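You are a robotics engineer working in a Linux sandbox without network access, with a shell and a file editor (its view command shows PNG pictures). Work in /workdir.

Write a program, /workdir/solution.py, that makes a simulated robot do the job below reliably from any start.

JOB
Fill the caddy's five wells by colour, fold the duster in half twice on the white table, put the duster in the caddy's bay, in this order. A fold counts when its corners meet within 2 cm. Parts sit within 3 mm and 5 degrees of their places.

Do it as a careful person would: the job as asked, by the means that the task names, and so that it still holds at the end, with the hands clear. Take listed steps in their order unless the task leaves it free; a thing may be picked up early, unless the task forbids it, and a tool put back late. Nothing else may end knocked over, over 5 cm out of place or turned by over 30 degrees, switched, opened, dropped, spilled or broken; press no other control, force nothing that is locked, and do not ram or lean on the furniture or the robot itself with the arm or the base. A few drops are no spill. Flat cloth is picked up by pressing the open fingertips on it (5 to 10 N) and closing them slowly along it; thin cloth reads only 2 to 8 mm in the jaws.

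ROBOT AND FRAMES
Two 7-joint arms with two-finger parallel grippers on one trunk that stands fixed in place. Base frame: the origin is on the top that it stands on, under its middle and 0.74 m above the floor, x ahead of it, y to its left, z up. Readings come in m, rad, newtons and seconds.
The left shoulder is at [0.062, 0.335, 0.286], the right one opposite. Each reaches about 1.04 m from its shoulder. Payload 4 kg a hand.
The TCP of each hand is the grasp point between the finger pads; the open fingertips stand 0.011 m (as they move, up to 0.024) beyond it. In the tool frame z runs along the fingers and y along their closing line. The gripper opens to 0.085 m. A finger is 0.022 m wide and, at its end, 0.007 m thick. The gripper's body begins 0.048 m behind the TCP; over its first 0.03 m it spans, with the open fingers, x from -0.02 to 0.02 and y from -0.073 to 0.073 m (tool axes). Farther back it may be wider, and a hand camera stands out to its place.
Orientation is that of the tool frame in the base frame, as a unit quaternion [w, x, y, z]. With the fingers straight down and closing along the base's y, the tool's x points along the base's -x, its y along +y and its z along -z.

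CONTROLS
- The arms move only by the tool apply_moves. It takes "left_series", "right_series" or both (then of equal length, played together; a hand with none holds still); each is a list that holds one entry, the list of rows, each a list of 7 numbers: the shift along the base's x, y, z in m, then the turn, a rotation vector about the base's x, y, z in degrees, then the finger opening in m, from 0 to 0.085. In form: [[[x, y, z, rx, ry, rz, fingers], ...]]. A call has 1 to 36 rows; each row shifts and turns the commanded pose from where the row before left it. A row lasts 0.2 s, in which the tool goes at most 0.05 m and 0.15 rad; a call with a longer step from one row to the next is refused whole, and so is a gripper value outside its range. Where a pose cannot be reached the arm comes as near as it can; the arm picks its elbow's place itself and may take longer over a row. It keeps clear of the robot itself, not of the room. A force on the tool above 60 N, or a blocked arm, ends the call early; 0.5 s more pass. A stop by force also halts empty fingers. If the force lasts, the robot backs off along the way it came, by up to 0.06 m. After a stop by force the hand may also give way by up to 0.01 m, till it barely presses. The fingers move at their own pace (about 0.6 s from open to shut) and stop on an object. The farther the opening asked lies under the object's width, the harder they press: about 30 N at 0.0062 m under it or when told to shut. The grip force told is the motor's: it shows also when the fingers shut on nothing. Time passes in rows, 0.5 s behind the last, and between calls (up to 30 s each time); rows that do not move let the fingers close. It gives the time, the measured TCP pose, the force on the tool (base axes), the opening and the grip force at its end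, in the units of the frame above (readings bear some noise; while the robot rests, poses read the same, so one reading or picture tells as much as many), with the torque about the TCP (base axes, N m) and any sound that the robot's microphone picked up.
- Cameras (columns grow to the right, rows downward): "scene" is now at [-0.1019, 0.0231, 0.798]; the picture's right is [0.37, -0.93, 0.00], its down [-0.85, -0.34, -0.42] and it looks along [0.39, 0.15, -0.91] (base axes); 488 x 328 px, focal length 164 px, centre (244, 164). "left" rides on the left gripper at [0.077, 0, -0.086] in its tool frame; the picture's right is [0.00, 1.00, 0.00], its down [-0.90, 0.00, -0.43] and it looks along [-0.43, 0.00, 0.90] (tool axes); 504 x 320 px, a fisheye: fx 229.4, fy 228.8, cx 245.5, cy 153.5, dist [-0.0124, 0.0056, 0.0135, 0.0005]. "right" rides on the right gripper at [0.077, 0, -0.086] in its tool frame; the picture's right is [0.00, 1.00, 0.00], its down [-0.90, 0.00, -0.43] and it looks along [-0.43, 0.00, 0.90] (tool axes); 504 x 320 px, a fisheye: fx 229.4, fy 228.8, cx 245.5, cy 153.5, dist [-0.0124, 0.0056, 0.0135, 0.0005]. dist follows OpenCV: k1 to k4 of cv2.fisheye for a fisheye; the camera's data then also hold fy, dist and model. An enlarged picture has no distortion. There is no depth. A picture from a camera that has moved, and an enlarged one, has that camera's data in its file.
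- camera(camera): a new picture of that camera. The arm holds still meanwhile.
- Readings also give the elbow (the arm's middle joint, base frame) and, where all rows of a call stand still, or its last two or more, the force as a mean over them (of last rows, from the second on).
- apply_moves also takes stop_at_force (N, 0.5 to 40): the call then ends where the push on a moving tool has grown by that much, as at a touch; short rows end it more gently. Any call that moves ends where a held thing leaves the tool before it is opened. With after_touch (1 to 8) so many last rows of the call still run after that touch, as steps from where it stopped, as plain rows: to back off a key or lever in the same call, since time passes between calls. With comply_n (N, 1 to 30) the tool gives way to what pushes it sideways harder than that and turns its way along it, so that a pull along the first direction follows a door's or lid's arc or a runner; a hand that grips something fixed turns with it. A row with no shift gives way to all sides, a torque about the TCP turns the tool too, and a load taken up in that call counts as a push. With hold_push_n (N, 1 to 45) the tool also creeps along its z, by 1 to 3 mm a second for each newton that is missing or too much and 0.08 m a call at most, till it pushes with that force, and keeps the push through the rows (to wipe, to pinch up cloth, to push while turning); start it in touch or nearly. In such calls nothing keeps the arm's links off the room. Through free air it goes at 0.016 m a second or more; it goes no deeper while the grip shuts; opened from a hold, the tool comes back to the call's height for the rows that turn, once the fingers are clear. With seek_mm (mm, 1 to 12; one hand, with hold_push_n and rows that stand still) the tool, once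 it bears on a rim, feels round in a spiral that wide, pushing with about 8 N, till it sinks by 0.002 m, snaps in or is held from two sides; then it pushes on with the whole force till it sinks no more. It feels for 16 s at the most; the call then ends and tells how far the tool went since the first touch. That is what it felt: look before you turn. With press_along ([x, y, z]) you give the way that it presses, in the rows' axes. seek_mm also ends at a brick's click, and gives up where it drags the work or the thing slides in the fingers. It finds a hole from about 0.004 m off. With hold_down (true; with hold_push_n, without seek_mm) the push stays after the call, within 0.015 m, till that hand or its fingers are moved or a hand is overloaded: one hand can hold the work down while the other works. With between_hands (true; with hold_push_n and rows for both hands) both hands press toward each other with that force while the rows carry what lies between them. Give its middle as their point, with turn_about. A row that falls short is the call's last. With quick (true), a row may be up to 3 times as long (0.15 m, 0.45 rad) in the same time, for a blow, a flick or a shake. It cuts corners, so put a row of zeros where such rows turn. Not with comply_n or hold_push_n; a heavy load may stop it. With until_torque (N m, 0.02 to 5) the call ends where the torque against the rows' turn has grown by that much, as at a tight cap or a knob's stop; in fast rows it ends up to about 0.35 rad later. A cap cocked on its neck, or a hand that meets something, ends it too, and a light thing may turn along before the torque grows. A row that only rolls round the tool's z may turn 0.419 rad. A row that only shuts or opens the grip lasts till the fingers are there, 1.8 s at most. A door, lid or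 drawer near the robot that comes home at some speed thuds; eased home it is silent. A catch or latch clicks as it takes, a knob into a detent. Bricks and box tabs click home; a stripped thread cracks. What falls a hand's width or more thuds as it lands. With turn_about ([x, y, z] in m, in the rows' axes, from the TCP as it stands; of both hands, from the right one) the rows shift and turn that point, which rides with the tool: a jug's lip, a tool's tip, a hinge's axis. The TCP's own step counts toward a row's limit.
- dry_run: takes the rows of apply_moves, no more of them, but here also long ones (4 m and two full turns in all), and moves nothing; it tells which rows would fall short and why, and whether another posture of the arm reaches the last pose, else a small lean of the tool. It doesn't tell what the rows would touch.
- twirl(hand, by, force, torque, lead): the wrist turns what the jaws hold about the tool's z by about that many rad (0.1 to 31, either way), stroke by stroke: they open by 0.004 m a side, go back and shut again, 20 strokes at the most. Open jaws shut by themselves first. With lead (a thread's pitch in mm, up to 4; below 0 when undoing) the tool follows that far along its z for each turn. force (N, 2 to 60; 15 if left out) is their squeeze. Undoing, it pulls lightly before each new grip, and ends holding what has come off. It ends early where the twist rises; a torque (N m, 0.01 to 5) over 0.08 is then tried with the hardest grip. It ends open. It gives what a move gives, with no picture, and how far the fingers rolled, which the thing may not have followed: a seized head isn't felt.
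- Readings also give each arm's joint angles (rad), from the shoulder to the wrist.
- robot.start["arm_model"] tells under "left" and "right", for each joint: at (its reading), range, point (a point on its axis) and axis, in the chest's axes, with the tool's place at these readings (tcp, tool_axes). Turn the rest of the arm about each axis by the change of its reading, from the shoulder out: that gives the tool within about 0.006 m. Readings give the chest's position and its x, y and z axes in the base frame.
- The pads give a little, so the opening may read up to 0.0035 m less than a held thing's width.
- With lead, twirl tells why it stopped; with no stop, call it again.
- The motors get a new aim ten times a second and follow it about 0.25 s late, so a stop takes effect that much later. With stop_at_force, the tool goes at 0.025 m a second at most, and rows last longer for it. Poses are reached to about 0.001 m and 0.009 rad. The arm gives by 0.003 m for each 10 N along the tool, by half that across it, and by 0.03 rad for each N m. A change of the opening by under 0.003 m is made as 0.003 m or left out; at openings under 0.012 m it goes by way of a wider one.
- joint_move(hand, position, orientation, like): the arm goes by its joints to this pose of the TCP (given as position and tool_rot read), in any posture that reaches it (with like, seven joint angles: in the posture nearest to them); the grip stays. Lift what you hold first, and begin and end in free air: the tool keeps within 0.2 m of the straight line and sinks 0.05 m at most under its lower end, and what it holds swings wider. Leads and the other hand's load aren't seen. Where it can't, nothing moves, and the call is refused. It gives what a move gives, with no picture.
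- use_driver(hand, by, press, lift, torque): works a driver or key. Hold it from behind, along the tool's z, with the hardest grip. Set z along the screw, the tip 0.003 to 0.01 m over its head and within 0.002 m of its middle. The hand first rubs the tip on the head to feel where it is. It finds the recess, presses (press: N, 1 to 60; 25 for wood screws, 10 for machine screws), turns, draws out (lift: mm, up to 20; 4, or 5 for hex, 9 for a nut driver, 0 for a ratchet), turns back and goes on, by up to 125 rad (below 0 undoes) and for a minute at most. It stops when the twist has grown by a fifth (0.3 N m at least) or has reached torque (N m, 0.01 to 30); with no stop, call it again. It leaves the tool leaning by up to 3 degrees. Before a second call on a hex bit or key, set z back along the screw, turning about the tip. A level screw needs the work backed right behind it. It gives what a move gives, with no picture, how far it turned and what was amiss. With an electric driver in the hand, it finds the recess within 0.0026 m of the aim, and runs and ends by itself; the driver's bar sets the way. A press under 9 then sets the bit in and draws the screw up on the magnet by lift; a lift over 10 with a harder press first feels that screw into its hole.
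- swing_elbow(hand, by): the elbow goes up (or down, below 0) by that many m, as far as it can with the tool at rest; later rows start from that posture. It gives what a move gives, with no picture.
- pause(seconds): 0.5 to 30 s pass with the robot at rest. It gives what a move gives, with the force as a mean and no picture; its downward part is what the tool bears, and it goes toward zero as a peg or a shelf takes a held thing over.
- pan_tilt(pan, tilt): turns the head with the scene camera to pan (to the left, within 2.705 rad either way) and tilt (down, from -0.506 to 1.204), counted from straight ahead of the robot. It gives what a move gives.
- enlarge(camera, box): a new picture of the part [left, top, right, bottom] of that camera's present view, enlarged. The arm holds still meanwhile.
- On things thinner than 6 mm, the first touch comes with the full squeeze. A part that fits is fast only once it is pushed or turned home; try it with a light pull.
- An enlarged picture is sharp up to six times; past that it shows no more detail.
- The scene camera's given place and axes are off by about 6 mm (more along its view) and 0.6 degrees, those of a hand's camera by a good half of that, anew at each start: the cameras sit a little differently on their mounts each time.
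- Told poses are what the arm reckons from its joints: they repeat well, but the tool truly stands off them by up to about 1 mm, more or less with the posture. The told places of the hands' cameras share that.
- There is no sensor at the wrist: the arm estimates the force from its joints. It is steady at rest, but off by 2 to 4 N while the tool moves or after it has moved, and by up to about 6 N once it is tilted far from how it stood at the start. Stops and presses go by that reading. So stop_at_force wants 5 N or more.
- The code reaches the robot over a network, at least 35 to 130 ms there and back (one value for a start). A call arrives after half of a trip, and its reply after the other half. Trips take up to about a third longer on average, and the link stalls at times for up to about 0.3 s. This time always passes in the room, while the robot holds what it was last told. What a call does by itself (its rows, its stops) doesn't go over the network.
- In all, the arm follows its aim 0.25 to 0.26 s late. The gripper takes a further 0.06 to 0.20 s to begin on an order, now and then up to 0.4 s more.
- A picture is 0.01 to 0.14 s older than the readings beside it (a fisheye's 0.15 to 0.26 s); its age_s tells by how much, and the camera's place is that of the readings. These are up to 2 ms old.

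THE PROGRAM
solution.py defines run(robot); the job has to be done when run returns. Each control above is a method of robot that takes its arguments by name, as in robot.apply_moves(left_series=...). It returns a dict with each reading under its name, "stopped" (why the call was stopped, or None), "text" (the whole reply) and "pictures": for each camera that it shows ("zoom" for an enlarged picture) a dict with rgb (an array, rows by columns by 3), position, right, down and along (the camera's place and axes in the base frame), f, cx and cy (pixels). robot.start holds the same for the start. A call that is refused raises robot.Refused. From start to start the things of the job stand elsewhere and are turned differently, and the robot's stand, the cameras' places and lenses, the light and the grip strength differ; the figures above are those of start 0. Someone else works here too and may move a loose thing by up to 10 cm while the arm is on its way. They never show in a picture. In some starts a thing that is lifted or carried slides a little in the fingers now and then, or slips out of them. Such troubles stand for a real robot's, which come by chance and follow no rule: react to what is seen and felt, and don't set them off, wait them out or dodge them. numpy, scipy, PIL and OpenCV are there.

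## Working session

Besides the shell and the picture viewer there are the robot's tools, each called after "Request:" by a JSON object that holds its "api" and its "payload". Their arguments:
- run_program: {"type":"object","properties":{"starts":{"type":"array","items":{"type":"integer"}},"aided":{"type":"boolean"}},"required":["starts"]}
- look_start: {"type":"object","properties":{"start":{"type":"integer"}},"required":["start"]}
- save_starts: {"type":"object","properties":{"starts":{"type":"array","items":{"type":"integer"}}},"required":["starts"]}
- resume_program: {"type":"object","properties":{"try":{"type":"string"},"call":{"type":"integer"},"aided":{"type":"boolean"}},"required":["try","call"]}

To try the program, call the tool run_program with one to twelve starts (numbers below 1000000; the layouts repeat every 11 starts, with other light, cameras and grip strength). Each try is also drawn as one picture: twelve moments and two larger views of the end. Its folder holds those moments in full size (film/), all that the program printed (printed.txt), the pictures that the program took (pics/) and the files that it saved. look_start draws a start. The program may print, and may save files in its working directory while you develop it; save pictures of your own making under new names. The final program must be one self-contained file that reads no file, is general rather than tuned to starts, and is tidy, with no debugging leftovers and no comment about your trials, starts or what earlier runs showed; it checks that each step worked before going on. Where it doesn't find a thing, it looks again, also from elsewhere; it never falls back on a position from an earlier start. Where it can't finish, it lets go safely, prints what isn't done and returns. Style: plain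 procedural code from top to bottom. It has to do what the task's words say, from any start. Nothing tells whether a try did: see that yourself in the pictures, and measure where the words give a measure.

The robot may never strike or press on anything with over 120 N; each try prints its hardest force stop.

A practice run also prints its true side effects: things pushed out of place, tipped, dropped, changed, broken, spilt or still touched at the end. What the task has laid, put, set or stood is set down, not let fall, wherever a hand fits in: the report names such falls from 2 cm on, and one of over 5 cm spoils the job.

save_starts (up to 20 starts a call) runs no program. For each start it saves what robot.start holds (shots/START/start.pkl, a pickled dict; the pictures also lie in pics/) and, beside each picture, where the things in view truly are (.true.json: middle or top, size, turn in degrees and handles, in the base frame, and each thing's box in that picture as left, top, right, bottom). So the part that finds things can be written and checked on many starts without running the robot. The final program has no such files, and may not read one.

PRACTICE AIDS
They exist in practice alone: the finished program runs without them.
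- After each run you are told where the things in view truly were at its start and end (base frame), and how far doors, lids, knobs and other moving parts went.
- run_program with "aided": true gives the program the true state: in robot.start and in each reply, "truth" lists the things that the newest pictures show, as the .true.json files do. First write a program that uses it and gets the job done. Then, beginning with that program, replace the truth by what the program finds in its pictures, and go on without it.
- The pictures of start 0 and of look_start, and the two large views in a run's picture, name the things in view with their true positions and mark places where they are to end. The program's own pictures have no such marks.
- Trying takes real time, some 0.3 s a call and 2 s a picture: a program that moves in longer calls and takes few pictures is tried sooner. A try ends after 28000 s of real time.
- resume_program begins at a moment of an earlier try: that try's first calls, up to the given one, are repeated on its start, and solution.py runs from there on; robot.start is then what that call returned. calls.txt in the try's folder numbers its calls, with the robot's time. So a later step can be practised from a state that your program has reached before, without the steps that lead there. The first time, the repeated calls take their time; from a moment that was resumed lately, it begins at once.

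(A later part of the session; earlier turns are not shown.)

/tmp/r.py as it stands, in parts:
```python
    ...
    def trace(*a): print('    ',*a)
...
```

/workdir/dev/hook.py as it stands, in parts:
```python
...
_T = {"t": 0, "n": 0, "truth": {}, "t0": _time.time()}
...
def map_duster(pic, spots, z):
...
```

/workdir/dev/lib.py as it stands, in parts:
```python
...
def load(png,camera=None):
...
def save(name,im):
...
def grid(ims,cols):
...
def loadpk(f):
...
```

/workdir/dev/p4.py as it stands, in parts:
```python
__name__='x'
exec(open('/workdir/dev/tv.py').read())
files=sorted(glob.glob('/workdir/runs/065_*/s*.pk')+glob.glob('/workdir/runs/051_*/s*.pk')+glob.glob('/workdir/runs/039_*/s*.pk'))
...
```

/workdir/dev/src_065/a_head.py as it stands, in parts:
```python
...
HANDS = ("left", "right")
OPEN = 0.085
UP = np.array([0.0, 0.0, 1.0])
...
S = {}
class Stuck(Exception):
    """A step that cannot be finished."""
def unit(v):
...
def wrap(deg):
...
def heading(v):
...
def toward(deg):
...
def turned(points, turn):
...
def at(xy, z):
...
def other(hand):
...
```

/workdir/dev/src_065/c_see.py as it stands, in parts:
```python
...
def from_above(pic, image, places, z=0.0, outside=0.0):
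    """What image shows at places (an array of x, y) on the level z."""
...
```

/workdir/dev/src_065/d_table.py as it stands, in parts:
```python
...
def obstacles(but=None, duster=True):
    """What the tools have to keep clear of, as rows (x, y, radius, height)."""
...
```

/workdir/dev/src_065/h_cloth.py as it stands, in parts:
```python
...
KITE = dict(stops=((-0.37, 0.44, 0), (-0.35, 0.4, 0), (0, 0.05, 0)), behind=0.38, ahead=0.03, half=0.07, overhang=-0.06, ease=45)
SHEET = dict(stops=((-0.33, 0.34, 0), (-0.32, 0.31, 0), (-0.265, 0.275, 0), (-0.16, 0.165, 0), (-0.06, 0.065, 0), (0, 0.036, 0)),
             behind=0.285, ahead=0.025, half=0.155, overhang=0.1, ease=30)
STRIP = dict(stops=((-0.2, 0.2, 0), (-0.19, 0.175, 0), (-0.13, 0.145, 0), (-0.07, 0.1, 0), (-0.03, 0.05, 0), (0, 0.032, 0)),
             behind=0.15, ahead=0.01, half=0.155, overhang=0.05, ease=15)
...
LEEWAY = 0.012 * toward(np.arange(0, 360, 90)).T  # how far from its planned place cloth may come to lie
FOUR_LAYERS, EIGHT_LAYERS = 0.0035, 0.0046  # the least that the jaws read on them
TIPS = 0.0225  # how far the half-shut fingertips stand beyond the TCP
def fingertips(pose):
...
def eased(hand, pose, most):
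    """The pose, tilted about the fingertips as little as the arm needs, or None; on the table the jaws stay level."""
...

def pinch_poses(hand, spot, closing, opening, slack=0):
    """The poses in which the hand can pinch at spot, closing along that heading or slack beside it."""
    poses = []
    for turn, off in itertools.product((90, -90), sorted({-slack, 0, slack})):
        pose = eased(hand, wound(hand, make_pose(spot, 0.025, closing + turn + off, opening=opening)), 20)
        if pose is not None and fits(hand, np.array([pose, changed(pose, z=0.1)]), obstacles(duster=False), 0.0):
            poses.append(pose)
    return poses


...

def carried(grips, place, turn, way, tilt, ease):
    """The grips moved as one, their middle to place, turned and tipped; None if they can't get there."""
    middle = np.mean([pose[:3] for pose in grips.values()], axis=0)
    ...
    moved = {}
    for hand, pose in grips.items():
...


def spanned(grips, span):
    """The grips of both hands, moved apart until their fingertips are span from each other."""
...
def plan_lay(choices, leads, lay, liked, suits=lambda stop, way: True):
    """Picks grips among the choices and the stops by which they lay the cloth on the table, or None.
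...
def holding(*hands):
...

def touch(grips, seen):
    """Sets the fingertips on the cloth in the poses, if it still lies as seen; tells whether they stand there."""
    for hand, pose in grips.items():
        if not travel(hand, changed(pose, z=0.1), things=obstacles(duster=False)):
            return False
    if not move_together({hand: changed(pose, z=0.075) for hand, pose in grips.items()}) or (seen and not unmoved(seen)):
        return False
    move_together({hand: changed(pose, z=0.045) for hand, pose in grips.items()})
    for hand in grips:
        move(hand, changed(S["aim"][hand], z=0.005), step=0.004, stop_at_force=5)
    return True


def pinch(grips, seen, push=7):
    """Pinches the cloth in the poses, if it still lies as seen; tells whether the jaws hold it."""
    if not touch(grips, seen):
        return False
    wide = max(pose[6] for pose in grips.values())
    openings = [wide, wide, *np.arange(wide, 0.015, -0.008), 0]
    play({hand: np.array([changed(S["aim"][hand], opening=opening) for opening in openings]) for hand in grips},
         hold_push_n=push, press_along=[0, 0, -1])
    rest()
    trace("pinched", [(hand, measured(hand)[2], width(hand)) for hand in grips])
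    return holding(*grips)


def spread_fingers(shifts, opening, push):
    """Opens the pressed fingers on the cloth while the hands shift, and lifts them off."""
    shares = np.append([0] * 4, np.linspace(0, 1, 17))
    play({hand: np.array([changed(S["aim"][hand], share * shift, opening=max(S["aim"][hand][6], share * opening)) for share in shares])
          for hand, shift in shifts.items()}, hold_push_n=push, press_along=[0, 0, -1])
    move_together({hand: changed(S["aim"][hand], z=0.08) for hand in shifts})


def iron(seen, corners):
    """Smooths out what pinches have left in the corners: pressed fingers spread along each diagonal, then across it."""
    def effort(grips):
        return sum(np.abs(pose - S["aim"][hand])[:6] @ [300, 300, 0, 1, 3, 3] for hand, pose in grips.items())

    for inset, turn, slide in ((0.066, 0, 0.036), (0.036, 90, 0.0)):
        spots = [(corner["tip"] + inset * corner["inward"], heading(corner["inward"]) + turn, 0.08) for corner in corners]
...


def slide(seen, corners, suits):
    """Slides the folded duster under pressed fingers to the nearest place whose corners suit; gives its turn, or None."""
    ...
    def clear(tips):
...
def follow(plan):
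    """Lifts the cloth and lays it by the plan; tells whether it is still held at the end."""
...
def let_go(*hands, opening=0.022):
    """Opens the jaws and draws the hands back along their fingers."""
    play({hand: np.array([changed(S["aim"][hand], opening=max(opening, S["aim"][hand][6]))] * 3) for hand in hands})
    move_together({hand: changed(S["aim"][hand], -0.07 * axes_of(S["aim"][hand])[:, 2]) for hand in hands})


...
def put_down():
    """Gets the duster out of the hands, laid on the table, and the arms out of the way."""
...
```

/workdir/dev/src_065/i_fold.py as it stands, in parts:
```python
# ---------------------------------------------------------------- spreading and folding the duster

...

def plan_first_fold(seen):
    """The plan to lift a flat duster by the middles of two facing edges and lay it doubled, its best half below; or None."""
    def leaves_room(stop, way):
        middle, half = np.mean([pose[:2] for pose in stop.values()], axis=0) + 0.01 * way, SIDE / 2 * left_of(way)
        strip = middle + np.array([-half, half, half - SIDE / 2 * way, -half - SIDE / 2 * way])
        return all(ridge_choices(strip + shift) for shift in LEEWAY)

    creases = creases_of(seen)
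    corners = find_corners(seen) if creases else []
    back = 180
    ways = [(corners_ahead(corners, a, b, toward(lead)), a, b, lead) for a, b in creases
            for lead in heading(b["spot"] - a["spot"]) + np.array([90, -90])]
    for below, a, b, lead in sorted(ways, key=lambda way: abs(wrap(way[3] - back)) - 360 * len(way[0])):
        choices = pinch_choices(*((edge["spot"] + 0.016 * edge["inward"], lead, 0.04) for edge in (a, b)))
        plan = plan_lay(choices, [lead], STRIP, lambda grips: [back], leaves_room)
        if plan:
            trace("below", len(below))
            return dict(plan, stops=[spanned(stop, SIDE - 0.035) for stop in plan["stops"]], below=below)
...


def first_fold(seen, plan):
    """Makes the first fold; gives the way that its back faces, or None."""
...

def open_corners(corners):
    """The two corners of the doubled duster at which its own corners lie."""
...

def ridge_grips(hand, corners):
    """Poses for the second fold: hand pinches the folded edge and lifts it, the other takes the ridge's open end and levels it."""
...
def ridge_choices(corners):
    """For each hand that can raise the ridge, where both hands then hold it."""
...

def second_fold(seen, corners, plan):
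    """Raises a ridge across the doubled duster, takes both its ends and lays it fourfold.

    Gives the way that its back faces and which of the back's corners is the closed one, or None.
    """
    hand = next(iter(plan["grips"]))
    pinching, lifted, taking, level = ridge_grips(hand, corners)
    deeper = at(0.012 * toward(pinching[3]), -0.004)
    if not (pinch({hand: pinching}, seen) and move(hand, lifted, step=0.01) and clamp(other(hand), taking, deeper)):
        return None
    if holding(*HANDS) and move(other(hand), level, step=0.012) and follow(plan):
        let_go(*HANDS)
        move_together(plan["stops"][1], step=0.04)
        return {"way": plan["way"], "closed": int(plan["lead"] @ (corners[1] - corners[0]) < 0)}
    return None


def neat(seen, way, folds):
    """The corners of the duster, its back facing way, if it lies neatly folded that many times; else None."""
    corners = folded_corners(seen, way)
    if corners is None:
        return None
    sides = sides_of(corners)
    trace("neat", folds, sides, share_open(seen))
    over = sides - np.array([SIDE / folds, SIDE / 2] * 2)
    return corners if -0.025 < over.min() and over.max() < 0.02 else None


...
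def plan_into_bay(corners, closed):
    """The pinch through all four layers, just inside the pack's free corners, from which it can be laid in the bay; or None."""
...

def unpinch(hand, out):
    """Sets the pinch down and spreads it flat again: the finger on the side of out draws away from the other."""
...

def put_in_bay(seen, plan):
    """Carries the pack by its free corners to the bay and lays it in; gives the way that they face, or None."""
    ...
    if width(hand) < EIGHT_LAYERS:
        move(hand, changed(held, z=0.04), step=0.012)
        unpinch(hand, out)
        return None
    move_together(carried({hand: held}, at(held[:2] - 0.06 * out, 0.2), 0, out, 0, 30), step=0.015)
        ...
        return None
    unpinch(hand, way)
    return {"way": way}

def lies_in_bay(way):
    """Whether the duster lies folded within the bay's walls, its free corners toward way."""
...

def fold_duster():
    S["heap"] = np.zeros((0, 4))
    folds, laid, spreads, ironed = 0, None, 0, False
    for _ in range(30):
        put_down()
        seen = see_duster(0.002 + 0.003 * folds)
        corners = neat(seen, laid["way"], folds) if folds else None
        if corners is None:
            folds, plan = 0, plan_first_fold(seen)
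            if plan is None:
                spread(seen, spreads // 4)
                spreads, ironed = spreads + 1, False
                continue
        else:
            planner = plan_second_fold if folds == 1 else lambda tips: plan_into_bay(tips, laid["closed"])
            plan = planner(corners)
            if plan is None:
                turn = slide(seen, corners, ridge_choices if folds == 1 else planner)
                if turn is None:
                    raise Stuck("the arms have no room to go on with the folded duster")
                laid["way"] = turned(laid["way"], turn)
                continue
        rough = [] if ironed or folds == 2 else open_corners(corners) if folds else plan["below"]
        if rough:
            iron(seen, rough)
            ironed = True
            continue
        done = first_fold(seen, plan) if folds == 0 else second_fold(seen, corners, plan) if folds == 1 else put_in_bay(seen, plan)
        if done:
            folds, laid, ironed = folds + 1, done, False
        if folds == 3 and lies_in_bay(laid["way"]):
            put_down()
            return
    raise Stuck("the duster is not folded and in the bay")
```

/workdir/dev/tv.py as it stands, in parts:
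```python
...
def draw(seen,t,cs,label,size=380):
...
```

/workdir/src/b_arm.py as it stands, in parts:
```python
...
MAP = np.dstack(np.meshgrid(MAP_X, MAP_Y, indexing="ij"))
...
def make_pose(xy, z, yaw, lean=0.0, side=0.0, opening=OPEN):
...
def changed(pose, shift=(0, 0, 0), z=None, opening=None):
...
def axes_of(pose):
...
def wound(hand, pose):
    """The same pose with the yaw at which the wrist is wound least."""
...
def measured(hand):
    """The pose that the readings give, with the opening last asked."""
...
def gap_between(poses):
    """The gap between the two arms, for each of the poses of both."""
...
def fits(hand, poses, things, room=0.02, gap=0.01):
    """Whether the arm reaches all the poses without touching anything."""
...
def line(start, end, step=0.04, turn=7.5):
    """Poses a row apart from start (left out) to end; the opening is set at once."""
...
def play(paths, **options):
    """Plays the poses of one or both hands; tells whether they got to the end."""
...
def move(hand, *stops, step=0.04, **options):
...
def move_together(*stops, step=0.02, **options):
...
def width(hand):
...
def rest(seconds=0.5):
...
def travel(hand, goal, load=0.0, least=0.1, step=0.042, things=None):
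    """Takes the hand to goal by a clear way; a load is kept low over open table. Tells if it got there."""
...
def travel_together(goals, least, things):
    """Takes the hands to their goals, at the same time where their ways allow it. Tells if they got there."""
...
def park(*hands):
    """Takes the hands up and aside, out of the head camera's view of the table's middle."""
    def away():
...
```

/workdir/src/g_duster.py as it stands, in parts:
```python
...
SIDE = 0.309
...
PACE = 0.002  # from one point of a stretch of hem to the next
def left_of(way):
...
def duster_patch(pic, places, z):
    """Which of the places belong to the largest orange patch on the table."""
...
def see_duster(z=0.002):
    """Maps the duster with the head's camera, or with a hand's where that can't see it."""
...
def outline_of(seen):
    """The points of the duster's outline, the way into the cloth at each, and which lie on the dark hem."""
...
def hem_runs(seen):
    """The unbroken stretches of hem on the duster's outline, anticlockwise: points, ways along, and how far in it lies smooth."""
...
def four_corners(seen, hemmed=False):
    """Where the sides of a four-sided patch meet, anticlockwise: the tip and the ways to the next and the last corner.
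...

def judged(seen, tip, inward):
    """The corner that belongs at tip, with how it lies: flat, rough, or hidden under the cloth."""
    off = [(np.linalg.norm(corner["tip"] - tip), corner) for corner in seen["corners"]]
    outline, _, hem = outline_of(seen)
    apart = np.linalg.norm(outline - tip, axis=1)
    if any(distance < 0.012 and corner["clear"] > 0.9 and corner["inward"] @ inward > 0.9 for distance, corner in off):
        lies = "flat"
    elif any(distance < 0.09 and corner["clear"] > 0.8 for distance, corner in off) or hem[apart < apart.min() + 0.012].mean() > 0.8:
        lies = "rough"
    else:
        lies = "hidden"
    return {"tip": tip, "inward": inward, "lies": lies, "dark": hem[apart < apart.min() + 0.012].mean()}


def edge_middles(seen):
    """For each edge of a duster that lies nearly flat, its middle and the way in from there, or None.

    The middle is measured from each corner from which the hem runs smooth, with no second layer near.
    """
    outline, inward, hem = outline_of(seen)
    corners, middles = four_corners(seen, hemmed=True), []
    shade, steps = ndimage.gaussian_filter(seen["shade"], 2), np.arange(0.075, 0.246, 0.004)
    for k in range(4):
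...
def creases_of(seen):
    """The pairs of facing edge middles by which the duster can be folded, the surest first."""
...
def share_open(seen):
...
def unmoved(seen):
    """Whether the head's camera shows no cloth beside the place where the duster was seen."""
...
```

View /workdir/pics/m.png

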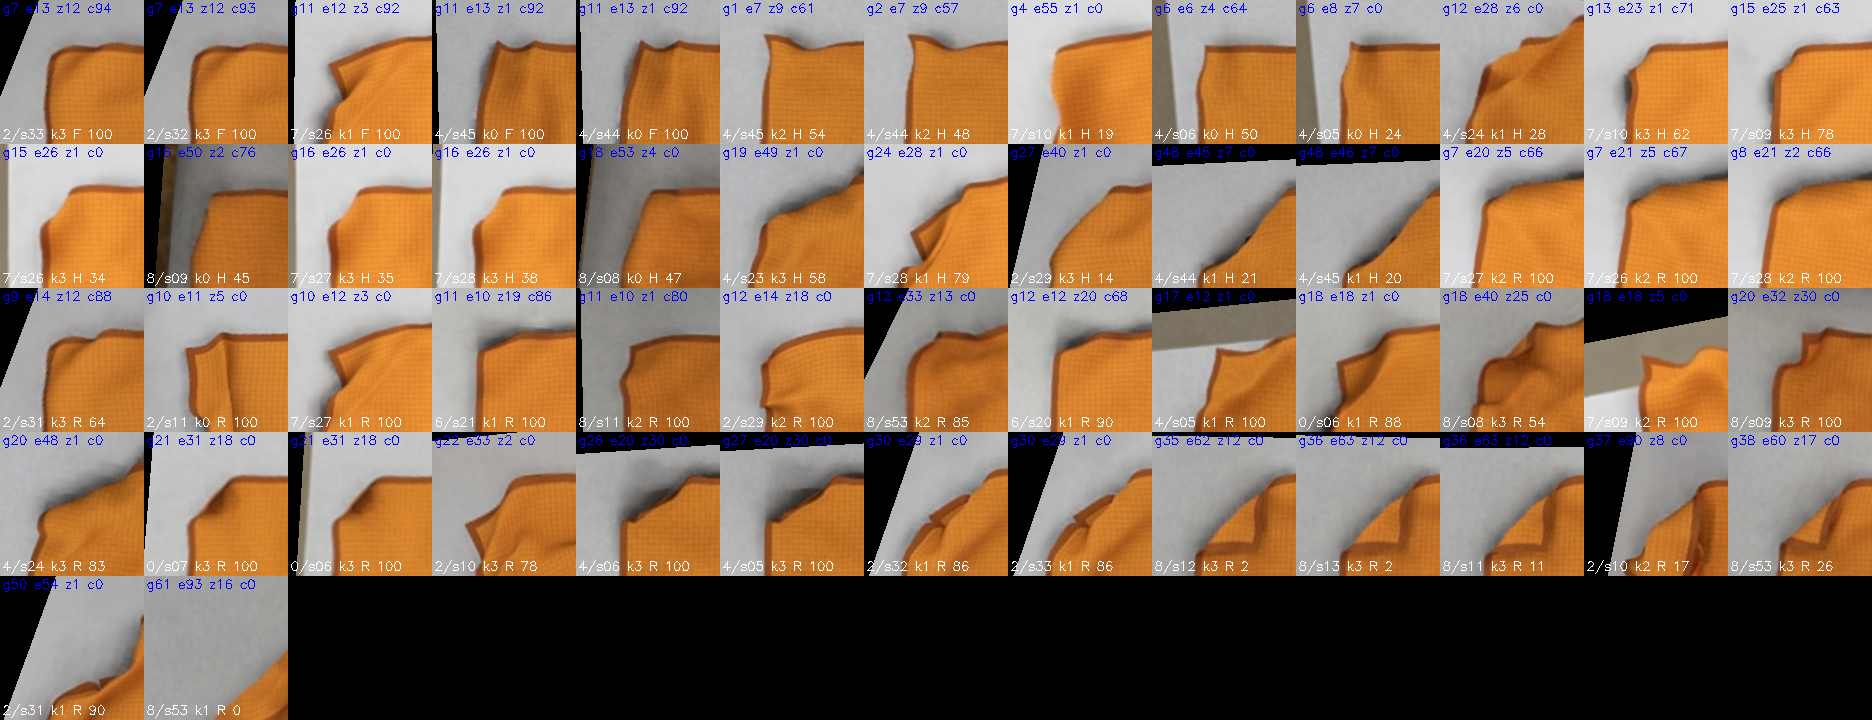

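```bash
cd /workdir && python3 - <<'EOF'
def sub(path, old, new, count=1):
    s=open(path).read()
    assert s.count(old)>=1, (path, old[:60])
    open(path,'w').write(s.replace(old,new,count))
def between(path, a, b, new):
    s=open(path).read(); i=s.index(a); j=s.index(b,i) if b else len(s)
    open(path,'w').write(s[:i]+new+s[j:])

between('src/g_duster.py','def judged(','def edge_middles','''def judged(seen, tip, inward):
    """The corner that belongs at tip, with how it lies: flat, rough, or hidden under the cloth."""
    near = [(np.linalg.norm(corner["tip"] - tip), corner["clear"], corner["inward"] @ inward) for corner in seen["corners"]]
    outline, _, hem = outline_of(seen)
    apart = np.linalg.norm(outline - tip, axis=1)
    if any(off < 0.012 and clear > 0.9 and square_on > 0.9 for off, clear, square_on in near):
        lies = "flat"
    elif (any(off < 0.09 and clear > 0.8 or off < 0.007 for off, clear, _ in near)
          or hem[apart < apart.min() + 0.012].mean() > 0.8):
        lies = "rough"
    else:
        lies = "hidden"
    return {"tip": tip, "inward": inward, "lies": lies}


def sheet_corners(seen):
    """The judged corners of a duster that lies nearly open, as far as their hems show."""
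    corners = four_corners(seen, hemmed=True) if share_open(seen) > 0.85 else []
    return [judged(seen, corner["tip"], unit(sum(corner["ways"]))) for corner in corners if corner]


''')

H='src/h_cloth.py'
between(H,'SHEET = dict','STRIP = dict','''SHEET = dict(stops=((-0.35, 0.345, 0), (-0.34, 0.325, 0), (-0.27, 0.283, 0), (-0.16, 0.17, 0), (-0.06, 0.07, 0), (0, 0.046, 0)),
             behind=0.285, ahead=0.025, half=0.155, overhang=0.1, ease=30)
FLAPPING = dict(SHEET, stops=((-0.35, 0.385, 0), (-0.345, 0.34, 0)) + SHEET["stops"][2:], ease=40)
''')
between(H,'def pinch_poses(','def carried(','''def pinch_poses(hand, spot, closing, opening, slack=0, leans=(0,)):
    """The poses in which the hand can pinch at spot, closing along that heading or slack beside it."""
    poses, things = [], obstacles(duster=False)
    for turn, off, lean in itertools.product((90, -90), sorted({-slack, 0, slack}), leans):
        pose = make_pose(spot, 0.025, closing + turn + off, lean, opening=opening)
        pose = eased(hand, wound(hand, changed(pose, spot - fingertips(pose))), 0 if lean else 20)
        if pose is not None and fits(hand, np.array([pose, changed(pose, z=0.1)]), things, 0.0):
            poses.append(pose)
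    return poses


def pinch_choices(*pinches, slack=0, leans=(0,)):
    """All ways in which the hands can make the pinches (spot, closing, opening), one each."""
    choices = []
    for hands in itertools.permutations(HANDS, len(pinches)):
        poses = [pinch_poses(hand, *pinch, slack, leans) for hand, pinch in zip(hands, pinches)]
        choices += [dict(zip(hands, choice)) for choice in itertools.product(*poses)]
    return [grips for grips in choices if len(grips) < 2 or gap_between(grips).min() > 0.015]


def jaw_line(pose, closing):
    """The way along which the jaws close, taken in the sense of the heading closing."""
    way = toward(pose[3] + 90)
    return way * np.sign(way @ toward(closing))


''')
between(H,'def touch(','def iron(','''def touch(grips, seen):
    """Sets the fingertips on the cloth in the poses, if it still lies as seen; tells whether they stand there."""
    if not travel_together({hand: changed(pose, z=0.085) for hand, pose in grips.items()}, 0.1, obstacles(duster=False)):
        return False
    if seen and not unmoved(seen):
        return False
    move_together({hand: changed(pose, z=0.045) for hand, pose in grips.items()})
    for hand in grips:
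        move(hand, changed(S["aim"][hand], z=0.005), step=0.004, stop_at_force=5)
    return True


def pinch(grips, seen, push=7, drifts=None):
    """Pinches the cloth in the poses, if it still lies as seen, while the hands drift; tells whether the jaws hold it."""
    if not touch(grips, seen):
        return False
    wide = max(pose[6] for pose in grips.values())
    openings = [wide, wide, *np.arange(wide, 0.015, -0.008), 0]
    play({hand: np.array([changed(S["aim"][hand], drifts[hand] * (1 - opening / wide) if drifts else (), opening=opening)
                          for opening in openings]) for hand in grips}, hold_push_n=push, press_along=[0, 0, -1])
    rest()
    trace("pinched", [(hand, round(float(measured(hand)[2]), 4), width(hand)) for hand in grips])
    return holding(*grips)


def spread_fingers(shifts, opening, push):
    """Opens the pressed fingers on the cloth while the hands shift, and lifts them off."""
    shares = np.append([0] * 5, np.linspace(0, 1, 17))
    play({hand: np.array([changed(S["aim"][hand], share * shift, opening=max(S["aim"][hand][6], share * opening)) for share in shares])
          for hand, shift in shifts.items()}, hold_push_n=push, press_along=[0, 0, -1])
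    move_together({hand: changed(S["aim"][hand], z=0.08) for hand in shifts})


def unpinch(outs, opening, back=0.0):
    """Sets pinches down, backing off by that much, and spreads them flat: the finger on the side of out draws away."""
    move_together({hand: changed(S["aim"][hand], -back * out, z=0.032) for hand, out in outs.items()}, step=0.005)
    spread_fingers({hand: (opening / 2 + back) * out for hand, out in outs.items()}, opening, 9)


''')
sub(H,'''    """Opens the jaws and draws the hands back along their fingers."""
    play({hand: np.array([changed(S["aim"][hand], opening=max(opening, S["aim"][hand][6]))] * 3) for hand in hands})
    move_together({hand: changed(S["aim"][hand], -0.07 * axes_of(S["aim"][hand])[:, 2]) for hand in hands})
''','''    """Opens the jaws, draws the fingers off the cloth and lifts the hands."""
    play({hand: np.array([changed(S["aim"][hand], opening=max(opening, S["aim"][hand][6]))] * 3) for hand in hands})
    off = {hand: changed(S["aim"][hand], -0.025 * axes_of(S["aim"][hand])[:, 2]) for hand in hands}
    move_together(off, {hand: changed(pose, (0, 0, 0.045)) for hand, pose in off.items()})
''')

I='src/i_fold.py'
between(I,'# ---------------------------------------------------------------- spreading and','def plan_first_fold','''# ---------------------------------------------------------------- spreading the duster
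# A site is a place to pinch: its spot, the heading from the outer finger to the inner one, which stays
# where it is, the turn that lines the pinch up afterwards, and whether it takes a corner.

PINCH = 0.042  # the opening from which one layer is pinched


def end_site(seen, run, sign, angle):
    """The site nearest to a stretch of hem's first (sign 1) or last end (-1) that closes at angle to the hem, or None."""
    points, ways, free = run["points"][::sign], sign * run["ways"][::sign], run["free"][::sign]
    tips = [corner["tip"] for corner in seen["corners"] if corner["clear"] > 0.8 and np.linalg.norm(corner["tip"] - points[0]) < 0.035
            and corner["inward"] @ toward(heading(ways[0]) + 45 * sign) > 0.9]
    extra = int(np.linalg.norm(points[0] - tips[0]) / PACE) if tips else 0
    if tips:
        points = np.vstack([np.linspace(tips[0], points[0], extra, endpoint=False), points])
        ways, free = np.pad(ways, ((extra, 0), (0, 0)), "edge"), np.pad(free, (extra, 0), "edge")
    along, inward = PINCH * toward(angle)
    count = int(along / PACE)
    for k in range(8 if tips else 5, len(points) - count - 4):
        if free[k - 4:k + count + 5].min() > 0.025 + inward:
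            way, closing = ways[k + count // 2], heading(ways[k + count // 2]) + sign * angle
            return {"spot": points[k] + 0.015 * sign * left_of(way) + PINCH / 2 * toward(closing), "closing": closing, "way": way,
                    "corner": bool(tips) and k < 12, "start": (k - extra) * PACE, "used": along + 0.011 * inward / PINCH, "angle": angle}
    return None


def hem_holds(seen, runs):
    """Pairs of sites on one stretch of hem, with the span of cloth between them, the most promising first."""
    holds = []
    for run in runs:
        ends = ([end_site(seen, run, sign, angle) for angle in (0, 45, 90)] for sign in (1, -1))
        for a, b in itertools.product(*([site for site in sites if site] for sites in ends)):
            length = len(run["points"]) * PACE - a["start"] - b["start"]
            chord, span = b["spot"] - a["spot"], length - a["used"] - b["used"] - 0.006
            merit = length + sum(0.08 * site["corner"] - 0.0002 * abs(site["angle"] - S["variant"] * site["corner"]) for site in (a, b))
            if span > 0.06:
                sites = [dict(site, twist=wrap(heading(sign * chord) - heading(site["way"]))) for site, sign in ((a, 1), (b, -1))]
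                holds.append((merit, sites, min(span, np.linalg.norm(chord) + 0.01)))
    return [hold[1:] for hold in sorted(holds, key=lambda hold: -hold[0])]


def single_sites(seen, runs):
    """Sites by which one hand can draw the duster out: corners, then hem, then the cloth between its middle and its ends."""
    corners = sorted((corner for corner in seen["corners"] if corner["clear"] > 0.85 and corner["depth"] > 0.04),
                     key=lambda corner: -corner["clear"] - 0.15 * corner["bare"] - 4 * min(corner["depth"], 0.06))
    sites = [{"spot": corner["tip"] + min(0.04, corner["depth"] - 0.016) * corner["inward"], "closing": heading(corner["inward"]), "corner": True}
             for corner in corners]
    ends = [end_site(seen, run, sign, 0) for run in sorted(runs, key=lambda run: -len(run["points"])) for sign in (1, -1)]
    sites += sorted((site for site in ends if site), key=lambda site: not site["corner"])
    cloth = seen["places"][ndimage.binary_erosion(seen["patch"], iterations=12) | False]
    middle = cloth.mean(0)
    long, short = np.linalg.svd(cloth[::20] - middle, full_matrices=False)[2]
    for way in (long, -long, short, -short):
        spot = cloth[np.argmin(np.linalg.norm(cloth - middle - 0.55 * ((cloth - middle) @ way).max() * way, axis=1))]
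        sites += [{"spot": spot, "closing": heading(-way) + turn, "corner": False} for turn in (90, 0)]
    return [dict(site, twist=0) for site in sites]


def tried(sites):
    """Whether these sites have been tried in vain since the duster was last laid."""
    return any(len(earlier) == len(sites) and all(np.linalg.norm(a["spot"] - b["spot"]) < 0.01 and abs(wrap(a["closing"] - b["closing"])) < 20
                                                  for a, b in zip(earlier, sites)) for earlier in S["tried"])


def lay_by(seen, sites, span=None):
    """Pinches the duster at one or two sites, lets it hang and draws it out on the table; tells if there was a way to try."""
    def as_held(grips):
        held = {hand: changed(pose, (*PINCH / 2 * jaw_line(pose, site["closing"]), 0, site["twist"]), opening=0.0)
                for (hand, pose), site in zip(grips.items(), sites)}
        return spanned(held, span) if span else held

    if span:
        lay = SHEET if all(site["corner"] for site in sites) else FLAPPING
        leads, liked = [heading(sites[1]["spot"] - sites[0]["spot"]) - 90], lambda grips: [0, 180]
    else:
        lay, leads, liked = KITE, [heading(sites[0]["spot"] - seen["places"][seen["patch"]].mean(0))], kite_headings
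    for slack, leans in ((0, (0,)), (20, (0,)), (0, (-20, 0, 20))):
        choices = pinch_choices(*((site["spot"], site["closing"], PINCH) for site in sites), slack=slack, leans=leans)
        choices = [(grips, as_held(grips)) for grips in choices]
        choices = [(grips, held) for grips, held in choices if not span or gap_between(held).min() > 0.008]
        plan = plan_lay([held for _, held in choices], leads, lay, liked) if choices else None
        if plan:
            break
    else:
        return False
    grips = next(grips for grips, held in choices if held is plan["grips"])
    inward = {hand: jaw_line(pose, site["closing"]) for (hand, pose), site in zip(grips.items(), sites)}
    trace("sites", [(site["spot"].round(3).tolist(), round(site["closing"]), site.get("angle"), site["corner"], round(site["twist"])) for site in sites], span, slack, leans)
    S["tried"].append(sites)
    if pinch(grips, seen, 10, {hand: PINCH / 2 * way for hand, way in inward.items()}) and follow(plan):
        S["tried"].clear()
    at_corner = [hand for hand, site in zip(grips, sites) if site["corner"] and holding(hand) and S["aim"][hand][2] < 0.06]
    others = [hand for hand in grips if hand not in at_corner and S["aim"][hand][2] < 0.06]
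    if others:
        move_together({hand: changed(S["aim"][hand], z=min(S["aim"][hand][2], 0.038)) for hand in others})
        let_go(*others, opening=0.03)
    if at_corner:
        unpinch({hand: -turned(inward[hand], S["aim"][hand][3] - grips[hand][3]) for hand in at_corner}, 0.07, 0.012)
    return True


def spread(seen):
    """Makes one move toward a flat duster: by the ends of a stretch of hem if one shows, else by one place."""
    runs = hem_runs(seen)
    holds = [hold for hold in hem_holds(seen, runs) if not tried(hold[0])]
    if any(lay_by(seen, *hold) for hold in holds[:12]):
        return
    if not any(lay_by(seen, [site]) for site in single_sites(seen, runs) if not tried([site])):
        if not S["tried"]:
            raise Stuck("the duster can't be pinched where it lies")
        S["tried"].clear()


# ---------------------------------------------------------------- folding the duster

''')
between(I,'def plan_first_fold','def first_fold','''def plan_first_fold(seen):
    """The plan to lift a flat duster by the middles of two facing edges and lay it doubled, or None."""
    def leaves_room(stop, way):
        middle, half = np.mean([pose[:2] for pose in stop.values()], axis=0) + 0.01 * way, SIDE / 2 * left_of(way)
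        strip = middle + np.array([-half, half, half - SIDE / 2 * way, -half - SIDE / 2 * way])
        return all(ridge_choices(strip + shift) for shift in LEEWAY)

    for a, b in creases_of(seen):
        leads = heading(b["spot"] - a["spot"]) + np.array([90, -90])
        choices = pinch_choices(*((edge["spot"] + 0.016 * edge["inward"], leads[0], 0.04) for edge in (a, b)))
        plan = plan_lay(choices, leads, STRIP, lambda grips: [180], leaves_room)
        if plan:
            return dict(plan, stops=[spanned(stop, SIDE - 0.035) for stop in plan["stops"]])
    return None


''')
between(I,'def open_corners','def ridge_grips','''def open_corners(seen, corners):
    """The two corners of the doubled duster at which its own corners lie, judged."""
    return [judged(seen, corners[k], unit(unit(corners[k - 1] - corners[k]) + unit(corners[k - 3] - corners[k]))) for k in (2, 3)]


def clamp(hand, pose):
    """Slides the open jaws over the raised layers and shuts them, anew till they lie close on all four; tells whether they do."""
    back = changed(pose, -0.04 * axes_of(pose)[:, 2])
    if not (travel(hand, changed(back, (0, 0, 0.04)), things=obstacles(duster=False)) and move(hand, back)):
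        return False
    deeper, aside, there = at(-0.012 * toward(pose[3]), -0.004), at(0.007 * toward(pose[3] + 90), 0), pose
    for tries in range(6):
        if not move(hand, changed(S["aim"][hand], opening=pose[6]), there, step=0.012):
            return False
        play({hand: np.array([changed(there, opening=opening) for opening in np.linspace(pose[6], 0, 5)])})
        rest()
        trace("clamp", width(hand), width(other(hand)))
        if FOUR_LAYERS < width(hand) < 2 * FOUR_LAYERS:
            return True
        if width(hand) > FOUR_LAYERS:
            there = changed(there, aside * (tries + 1) * (-1) ** tries + UP * 0.002)
        elif there[2] > pose[2] - 0.007:
            there = changed(there, deeper)
        else:
            break
    return False


''')
between(I,'def second_fold','def neat','''def second_fold(seen, corners, plan):
    """Raises a ridge across the doubled duster, takes both its ends and lays it fourfold.

    Gives the way that its back faces and which of the back's corners is the closed one, or None.
    """
    hand = next(iter(plan["grips"]))
    pinching, lifted, taking, level = ridge_grips(hand, corners)
    raised = pinch({hand: pinching}, seen) and width(hand) > TWO_LAYER_RIDGE and move(hand, lifted, step=0.01)
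    if raised and S["variant2"]:
        flat = changed(taking, z=0.025, opening=0.06)
        flat[4] = 10
        taken = pinch({other(hand): changed(flat, pinching[:2] - 0.133 * toward(pinching[3]) - fingertips(flat))}, None) and width(other(hand)) > FOUR_LAYERS
    else:
        taken = raised and clamp(other(hand), taking)
    if taken and holding(*HANDS) and move(other(hand), level, step=0.012) and follow(plan):
        let_go(*HANDS)
        move_together(plan["stops"][1], step=0.04)
        return {"way": plan["way"], "closed": int(plan["lead"] @ (corners[1] - corners[0]) < 0)}
    if holding(hand) and np.linalg.norm(S["aim"][hand][:2] - pinching[:2]) < 0.01:
        let_go(other(hand), opening=0.05)
        park(other(hand))
        move(hand, changed(S["aim"][hand], z=0.04), step=0.01)
        unpinch({hand: np.zeros(2)}, OPEN)
    return None


''')
between(I,'def unpinch(hand, out)','def put_in_bay','')
sub(I,'''        move(hand, changed(held, z=0.04), step=0.012)
        unpinch(hand, out)
''','''        move(hand, changed(held, z=0.04), step=0.012)
        unpinch({hand: out}, OPEN)
''')
sub(I,'''    unpinch(hand, way)
''','''    unpinch({hand: way}, OPEN)
''')
between(I,'def fold_duster',None,'''def fold_duster():
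    S["heap"], S["tried"] = np.zeros((0, 4)), []
    folds, laid, ironings = 0, None, 0
    for _ in range(60):
        put_down()
        seen = see_duster(0.002 + 0.003 * folds)
        corners = neat(seen, laid["way"], folds) if folds else None
        folds = 0 if corners is None else folds
        own = sheet_corners(seen) if folds == 0 else open_corners(seen, corners) if folds == 1 else []
        trace("round", folds, share_open(seen), [corner["lies"] for corner in own])
        lie = [corner["lies"] for corner in own]
        rough = [corner for corner in own if corner["lies"] == "rough"]
        if rough and ironings < 2 - folds and (folds or len(own) == 4 and "hidden" not in lie):
            iron(seen, rough[:2])
            ironings += 1
            continue
        if folds == 0:
            plan = plan_first_fold(seen) if lie.count("flat") == 4 else None
            if plan is None:
                spread(seen)
                ironings = 0
                continue
        else:
            planner = plan_second_fold if folds == 1 else lambda tips: plan_into_bay(tips, laid["closed"])
            plan = planner(corners)
            if plan is None:
                turn = slide(seen, corners, ridge_choices if folds == 1 else planner)
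                if turn is None:
                    raise Stuck("the arms have no room to go on with the folded duster")
                laid["way"] = turned(laid["way"], turn)
                continue
        done = first_fold(seen, plan) if folds == 0 else second_fold(seen, corners, plan) if folds == 1 else put_in_bay(seen, plan)
        if done:
            folds, laid, ironings = folds + 1, done, 0
        if folds == 3 and lies_in_bay(laid["way"]):
            put_down()
            return
    raise Stuck("the duster is not folded and in the bay")


''')
sub(H,'FOUR_LAYERS, EIGHT_LAYERS = 0.0035, 0.0046','TWO_LAYER_RIDGE, FOUR_LAYERS, EIGHT_LAYERS = 0.0026, 0.0035, 0.0046')
sub(I,' | False]',']')
EOF
grep -n "deeper" dev/src_065/i_fold.py; git -C /workdir status 2>/dev/null | head -2; head -30 runs/065_start0/calls.txt | cut -c1-150 | tail -3
```

```text
144:def clamp(hand, pose, deeper):
145:    """Slides the open jaws over the raised layers and shuts them, by steps deeper till all four are in; tells whether they hold."""
149:        there = changed(pose, steps * deeper)
194:    deeper = at(0.012 * toward(pinching[3]), -0.004)
195:    if not (pinch({hand: pinching}, seen) and move(hand, lifted, step=0.01) and clamp(other(hand), taking, deeper)):
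28 43.3 s enlarge
29 43.5 s enlarge
30 43.7 s enlarge
```

```bash
cd /workdir && cat >> dev/hook.py <<'EOF'
_fold_duster, _see_duster = fold_duster, see_duster
_CAP = 750
def _start():
    import os, re
    m = re.search(r"start(\d+)", os.getcwd())
    return int(m[1]) if m else int(abs(S["shoulder"]["left"][2] + S["edge"] + S["wells"]["red"][0]) * 1e6)
def fold_duster():
    n = _start(); _T["cloth"] = _T["t"]
    S["variant"], S["variant2"] = 45 * (n % 2), (n // 2) % 2
    trace("variants", __import__("os").getcwd(), n, S["variant"], S["variant2"])
    _fold_duster()
def see_duster(z=0.002):
    seen = _see_duster(z)
    if _T["t"] - _T.get("cloth", _T["t"]) > _CAP: raise Stuck("practice time is up")
    return seen
EOF
cat > dev/q1.py <<'EOF'
__name__='x'
exec(open('/workdir/dev/tv.py').read())
import random,time; random.seed(int(sys.argv[1]))
files=sorted(glob.glob('/workdir/runs/%s*/s*.pk'%(sys.argv[2] if len(sys.argv)>2 else '065_'))); random.shuffle(files)
ims=[]; size=370; rec={}
def pinch(grips,seen,push=7,drifts=None): rec['grips']=grips; rec['drifts']=drifts; return False
def trace(*a):
    if a[0] in('sites','plan'): rec[a[0]]=a[1:]
    if a[0]=='no plan': rec['no']=rec.get('no',0)+1
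def let_go(*a,**k): pass
def move_together(*a,**k): pass
for f in files:
    if int(f[-5:-3])>30: continue
    d=pickle.load(open(os.path.dirname(f)+'/wells.pkl','rb')); S.clear(); S.update(d); S['heap']=np.zeros((0,4)); S['tried']=[]; S['variant']=45*(len(ims)%2)
    p,t=loadpk(f)
    if (from_above(p,p['hsv'][...,2],MAP,0,1)<0.15).sum()>8: continue
    spots=MAP[duster_patch(p,MAP,0.002)]
    if len(spots)<50: continue
    seen=map_duster(p,spots,0.002); rec.clear(); t0=time.time()
    try: spread(seen)
    except Stuck as e: print(e)
    print(f[23:-3],round(time.time()-t0,1),rec.get('no'),rec.get('sites'),rec.get('plan',[0]*4)[1:4])
    im=draw(seen,t,[],'',size=size); mid=seen['places'][seen['patch']].mean(0)
    px=lambda q: tuple(int(round(v)) for v in ((np.asarray(q)[:2]-mid+0.22)/(0.44/size))[::-1])
    for run in hem_runs(seen):
        for q,w,fr in zip(run['points'],run['ways'],run['free']):
            cv2.circle(im,px(q-0.005*left_of(w)),1,(0,0,255) if fr>0.03 else (255,0,255),-1)
    for hand,pose in rec.get('grips',{}).items():
        w=unit(rec['drifts'][hand]); c=fingertips(pose)
        for s,col in ((1,(0,0,0)),(-1,(255,255,255))): cv2.line(im,px(c+s*w*0.0245-0.011*left_of(w)),px(c+s*w*0.0245+0.011*left_of(w)),col,4)
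        cv2.putText(im,hand[0],px(c),0,0.5,(0,255,255),1)
    cv2.putText(im,f[23:-3],(3,14),0,0.5,(0,255,255),1)
    ims.append(im)
    if len(ims)==20: break
save('m',grid(ims,5))
EOF
python3 dev/q1.py 1 2>&1 | cut -c1-260
```

```text
4/s23 70.7 2 ([([0.38, 0.146], -176, 0, False, 0), ([0.197, 0.132], 10, 0, True, -6)], np.float64(0.142), 0, (-20, 0, 20)) (np.float64(70.86322382189712), array([-0.96592583,  0.25881905]), array([0.15942964, 0.03364648]))
2/s04 0.5 None ([([0.447, 0.161], -45, None, True, 0)], None, 0, (0,)) (np.float64(-14.194498030398393), array([0.70710678, 0.70710678]), array([0.46874369, 0.15374369]))
8/s05 1.1 None ([([0.277, 0.007], -45, 0, True, 2), ([0.447, -0.153], 157, 0, True, -20)], np.float64(0.196), 0, (0,)) (np.float64(-61.78936445911188), array([-0.96592583,  0.25881905]), array([0.18942964, 0.06364648]))
3/s13 8.5 5 ([([0.364, -0.04], 115, 0, False, -7), ([0.307, 0.133], -69, 0, True, -3)], np.float64(0.13599999999999998), 0, (-20, 0, 20)) (np.float64(71.849932589507), array([6.123234e-17, 1.000000e+00]), array([0.255, 0.1  ]))
7/s09 0.2 None ([([0.177, 0.123], -108, 0, False, 13), ([0.157, -0.118], 87, 0, True, -1)], np.float64(0.204), 0, (0,)) (np.float64(4.740110625772331), array([-1.0000000e+00, -1.2246468e-16]), array([ 1.40000000e-01, -1.59204084e-17]))
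10/s20 1.2 None ([([0.454, 0.104], -116, 0, False, 19), ([0.441, -0.003], 47, 45, False, -9)], np.float64(0.07252334059711293), 0, (-20, 0, 20)) (np.float64(-8.1897104188713), array([-0.96592583,  0.25881905]), array([0.14442964, 0.03364648]))
3/s11 0.7 1 ([([0.223, -0.065], -158, 0, True, 0)], None, 0, (0,)) (np.float64(-11.809953264289163), array([ 6.123234e-17, -1.000000e+00]), array([ 0.255, -0.175]))
8/s27 0.2 None ([([0.533, -0.002], 145, None, True, 0)], None, 0, (0,)) (np.float64(69.65198139829357), array([6.123234e-17, 1.000000e+00]), array([0.405, 0.235]))
10/s12 0.2 None ([([0.438, -0.079], 15, None, True, 0)], None, 0, (0,)) (np.float64(44.24684397352081), array([ 6.123234e-17, -1.000000e+00]), array([ 0.405, -0.145]))
2/s10 0.4 None ([([0.253, 0.2], -39, 45, True, 7), ([0.306, -0.036], 51, 45, True, 6)], np.float64(0.19504668119422597), 0, (0,)) (np.float64(2.3474462922971497), array([-0.96592583, -0.25881905]), array([0.15942964, 0.02635352]))
4/s17 0.3 None ([([0.305, 0.107], -112, 0, False, 1), ([0.265, 0.003], 68, 0, False, 1)], np.float64(0.06599999999999995), 0, (-20, 0, 20)) (np.float64(20.786522533845925), array([-1.0000000e+00, -1.2246468e-16]), array([ 1.85000000e-01, -1.59204084e-17]))
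8/s11 0.8 None ([([0.267, 0.13], -53, 45, True, 3), ([0.251, -0.063], 94, 0, False, -9)], np.float64(0.15252334059711295), 0, (0,)) (np.float64(4.80511251182142), array([-1.0000000e+00, -1.2246468e-16]), array([ 1.70000000e-01, -1.59204084e-17]))
6/s17 0.2 None ([([0.299, 0.088], -100, 0, False, 15), ([0.318, -0.132], 109, 0, True, -14)], np.float64(0.186), 0, (0,)) (np.float64(-5.011816177753985), array([-1.0000000e+00, -1.2246468e-16]), array([ 1.25000000e-01, -1.59204084e-17]))
0/s04 0.2 None ([([0.227, 0.047], -27, 45, True, -1), ([0.301, -0.187], 64, 45, True, -1)], np.float64(0.19704668119422597), 0, (0,)) (np.float64(-17.669275635475486), array([-1.0000000e+00, -1.2246468e-16]), array([ 1.40000000e-01, -1.59204084e-17]))
6/s28 0.2 None ([([0.351, -0.128], -21, 0, False, 0)], None, 0, (0,)) (np.float64(-11.8485280307072), array([ 6.123234e-17, -1.000000e+00]), array([ 0.255, -0.175]))
6/s24 0.2 None ([([0.298, 0.05], -125, None, True, 0)], None, 0, (0,)) (np.float64(33.719674620583106), array([6.123234e-17, 1.000000e+00]), array([0.255, 0.175]))
10/s27 0.3 None ([([0.477, -0.054], 167, 45, False, -22), ([0.456, 0.067], -192, 90, False, 21)], np.float64(0.063523340597113), 0, (-20, 0, 20)) (np.float64(-9.572637171424276), array([1., 0.]), array([0.52, 0.  ]))
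2/s06 0.2 None ([([0.373, 0.153], -15, None, True, 0)], None, 0, (0,)) (np.float64(75.60261392253517), array([-0.70710678, -0.70710678]), array([ 0.22125631, -0.09374369]))
2/s19 0.5 None ([([0.375, 0.299], -106, 0, False, -2), ([0.321, 0.132], 75, 0, True, -3)], np.float64(0.12999999999999998), 0, (0,)) (np.float64(32.86048292006646), array([-0.96592583, -0.25881905]), array([0.15942964, 0.02635352]))
8/s06 2.2 None ([([0.364, -0.059], 36, 90, False, 11), ([0.429, -0.119], 58, 90, False, -10)], np.float64(0.07600000000000001), 20, (0,)) (np.float64(-17.247936228099206), array([-0.8660254, -0.5      ]), array([ 0.1874167, -0.065    ]))
```

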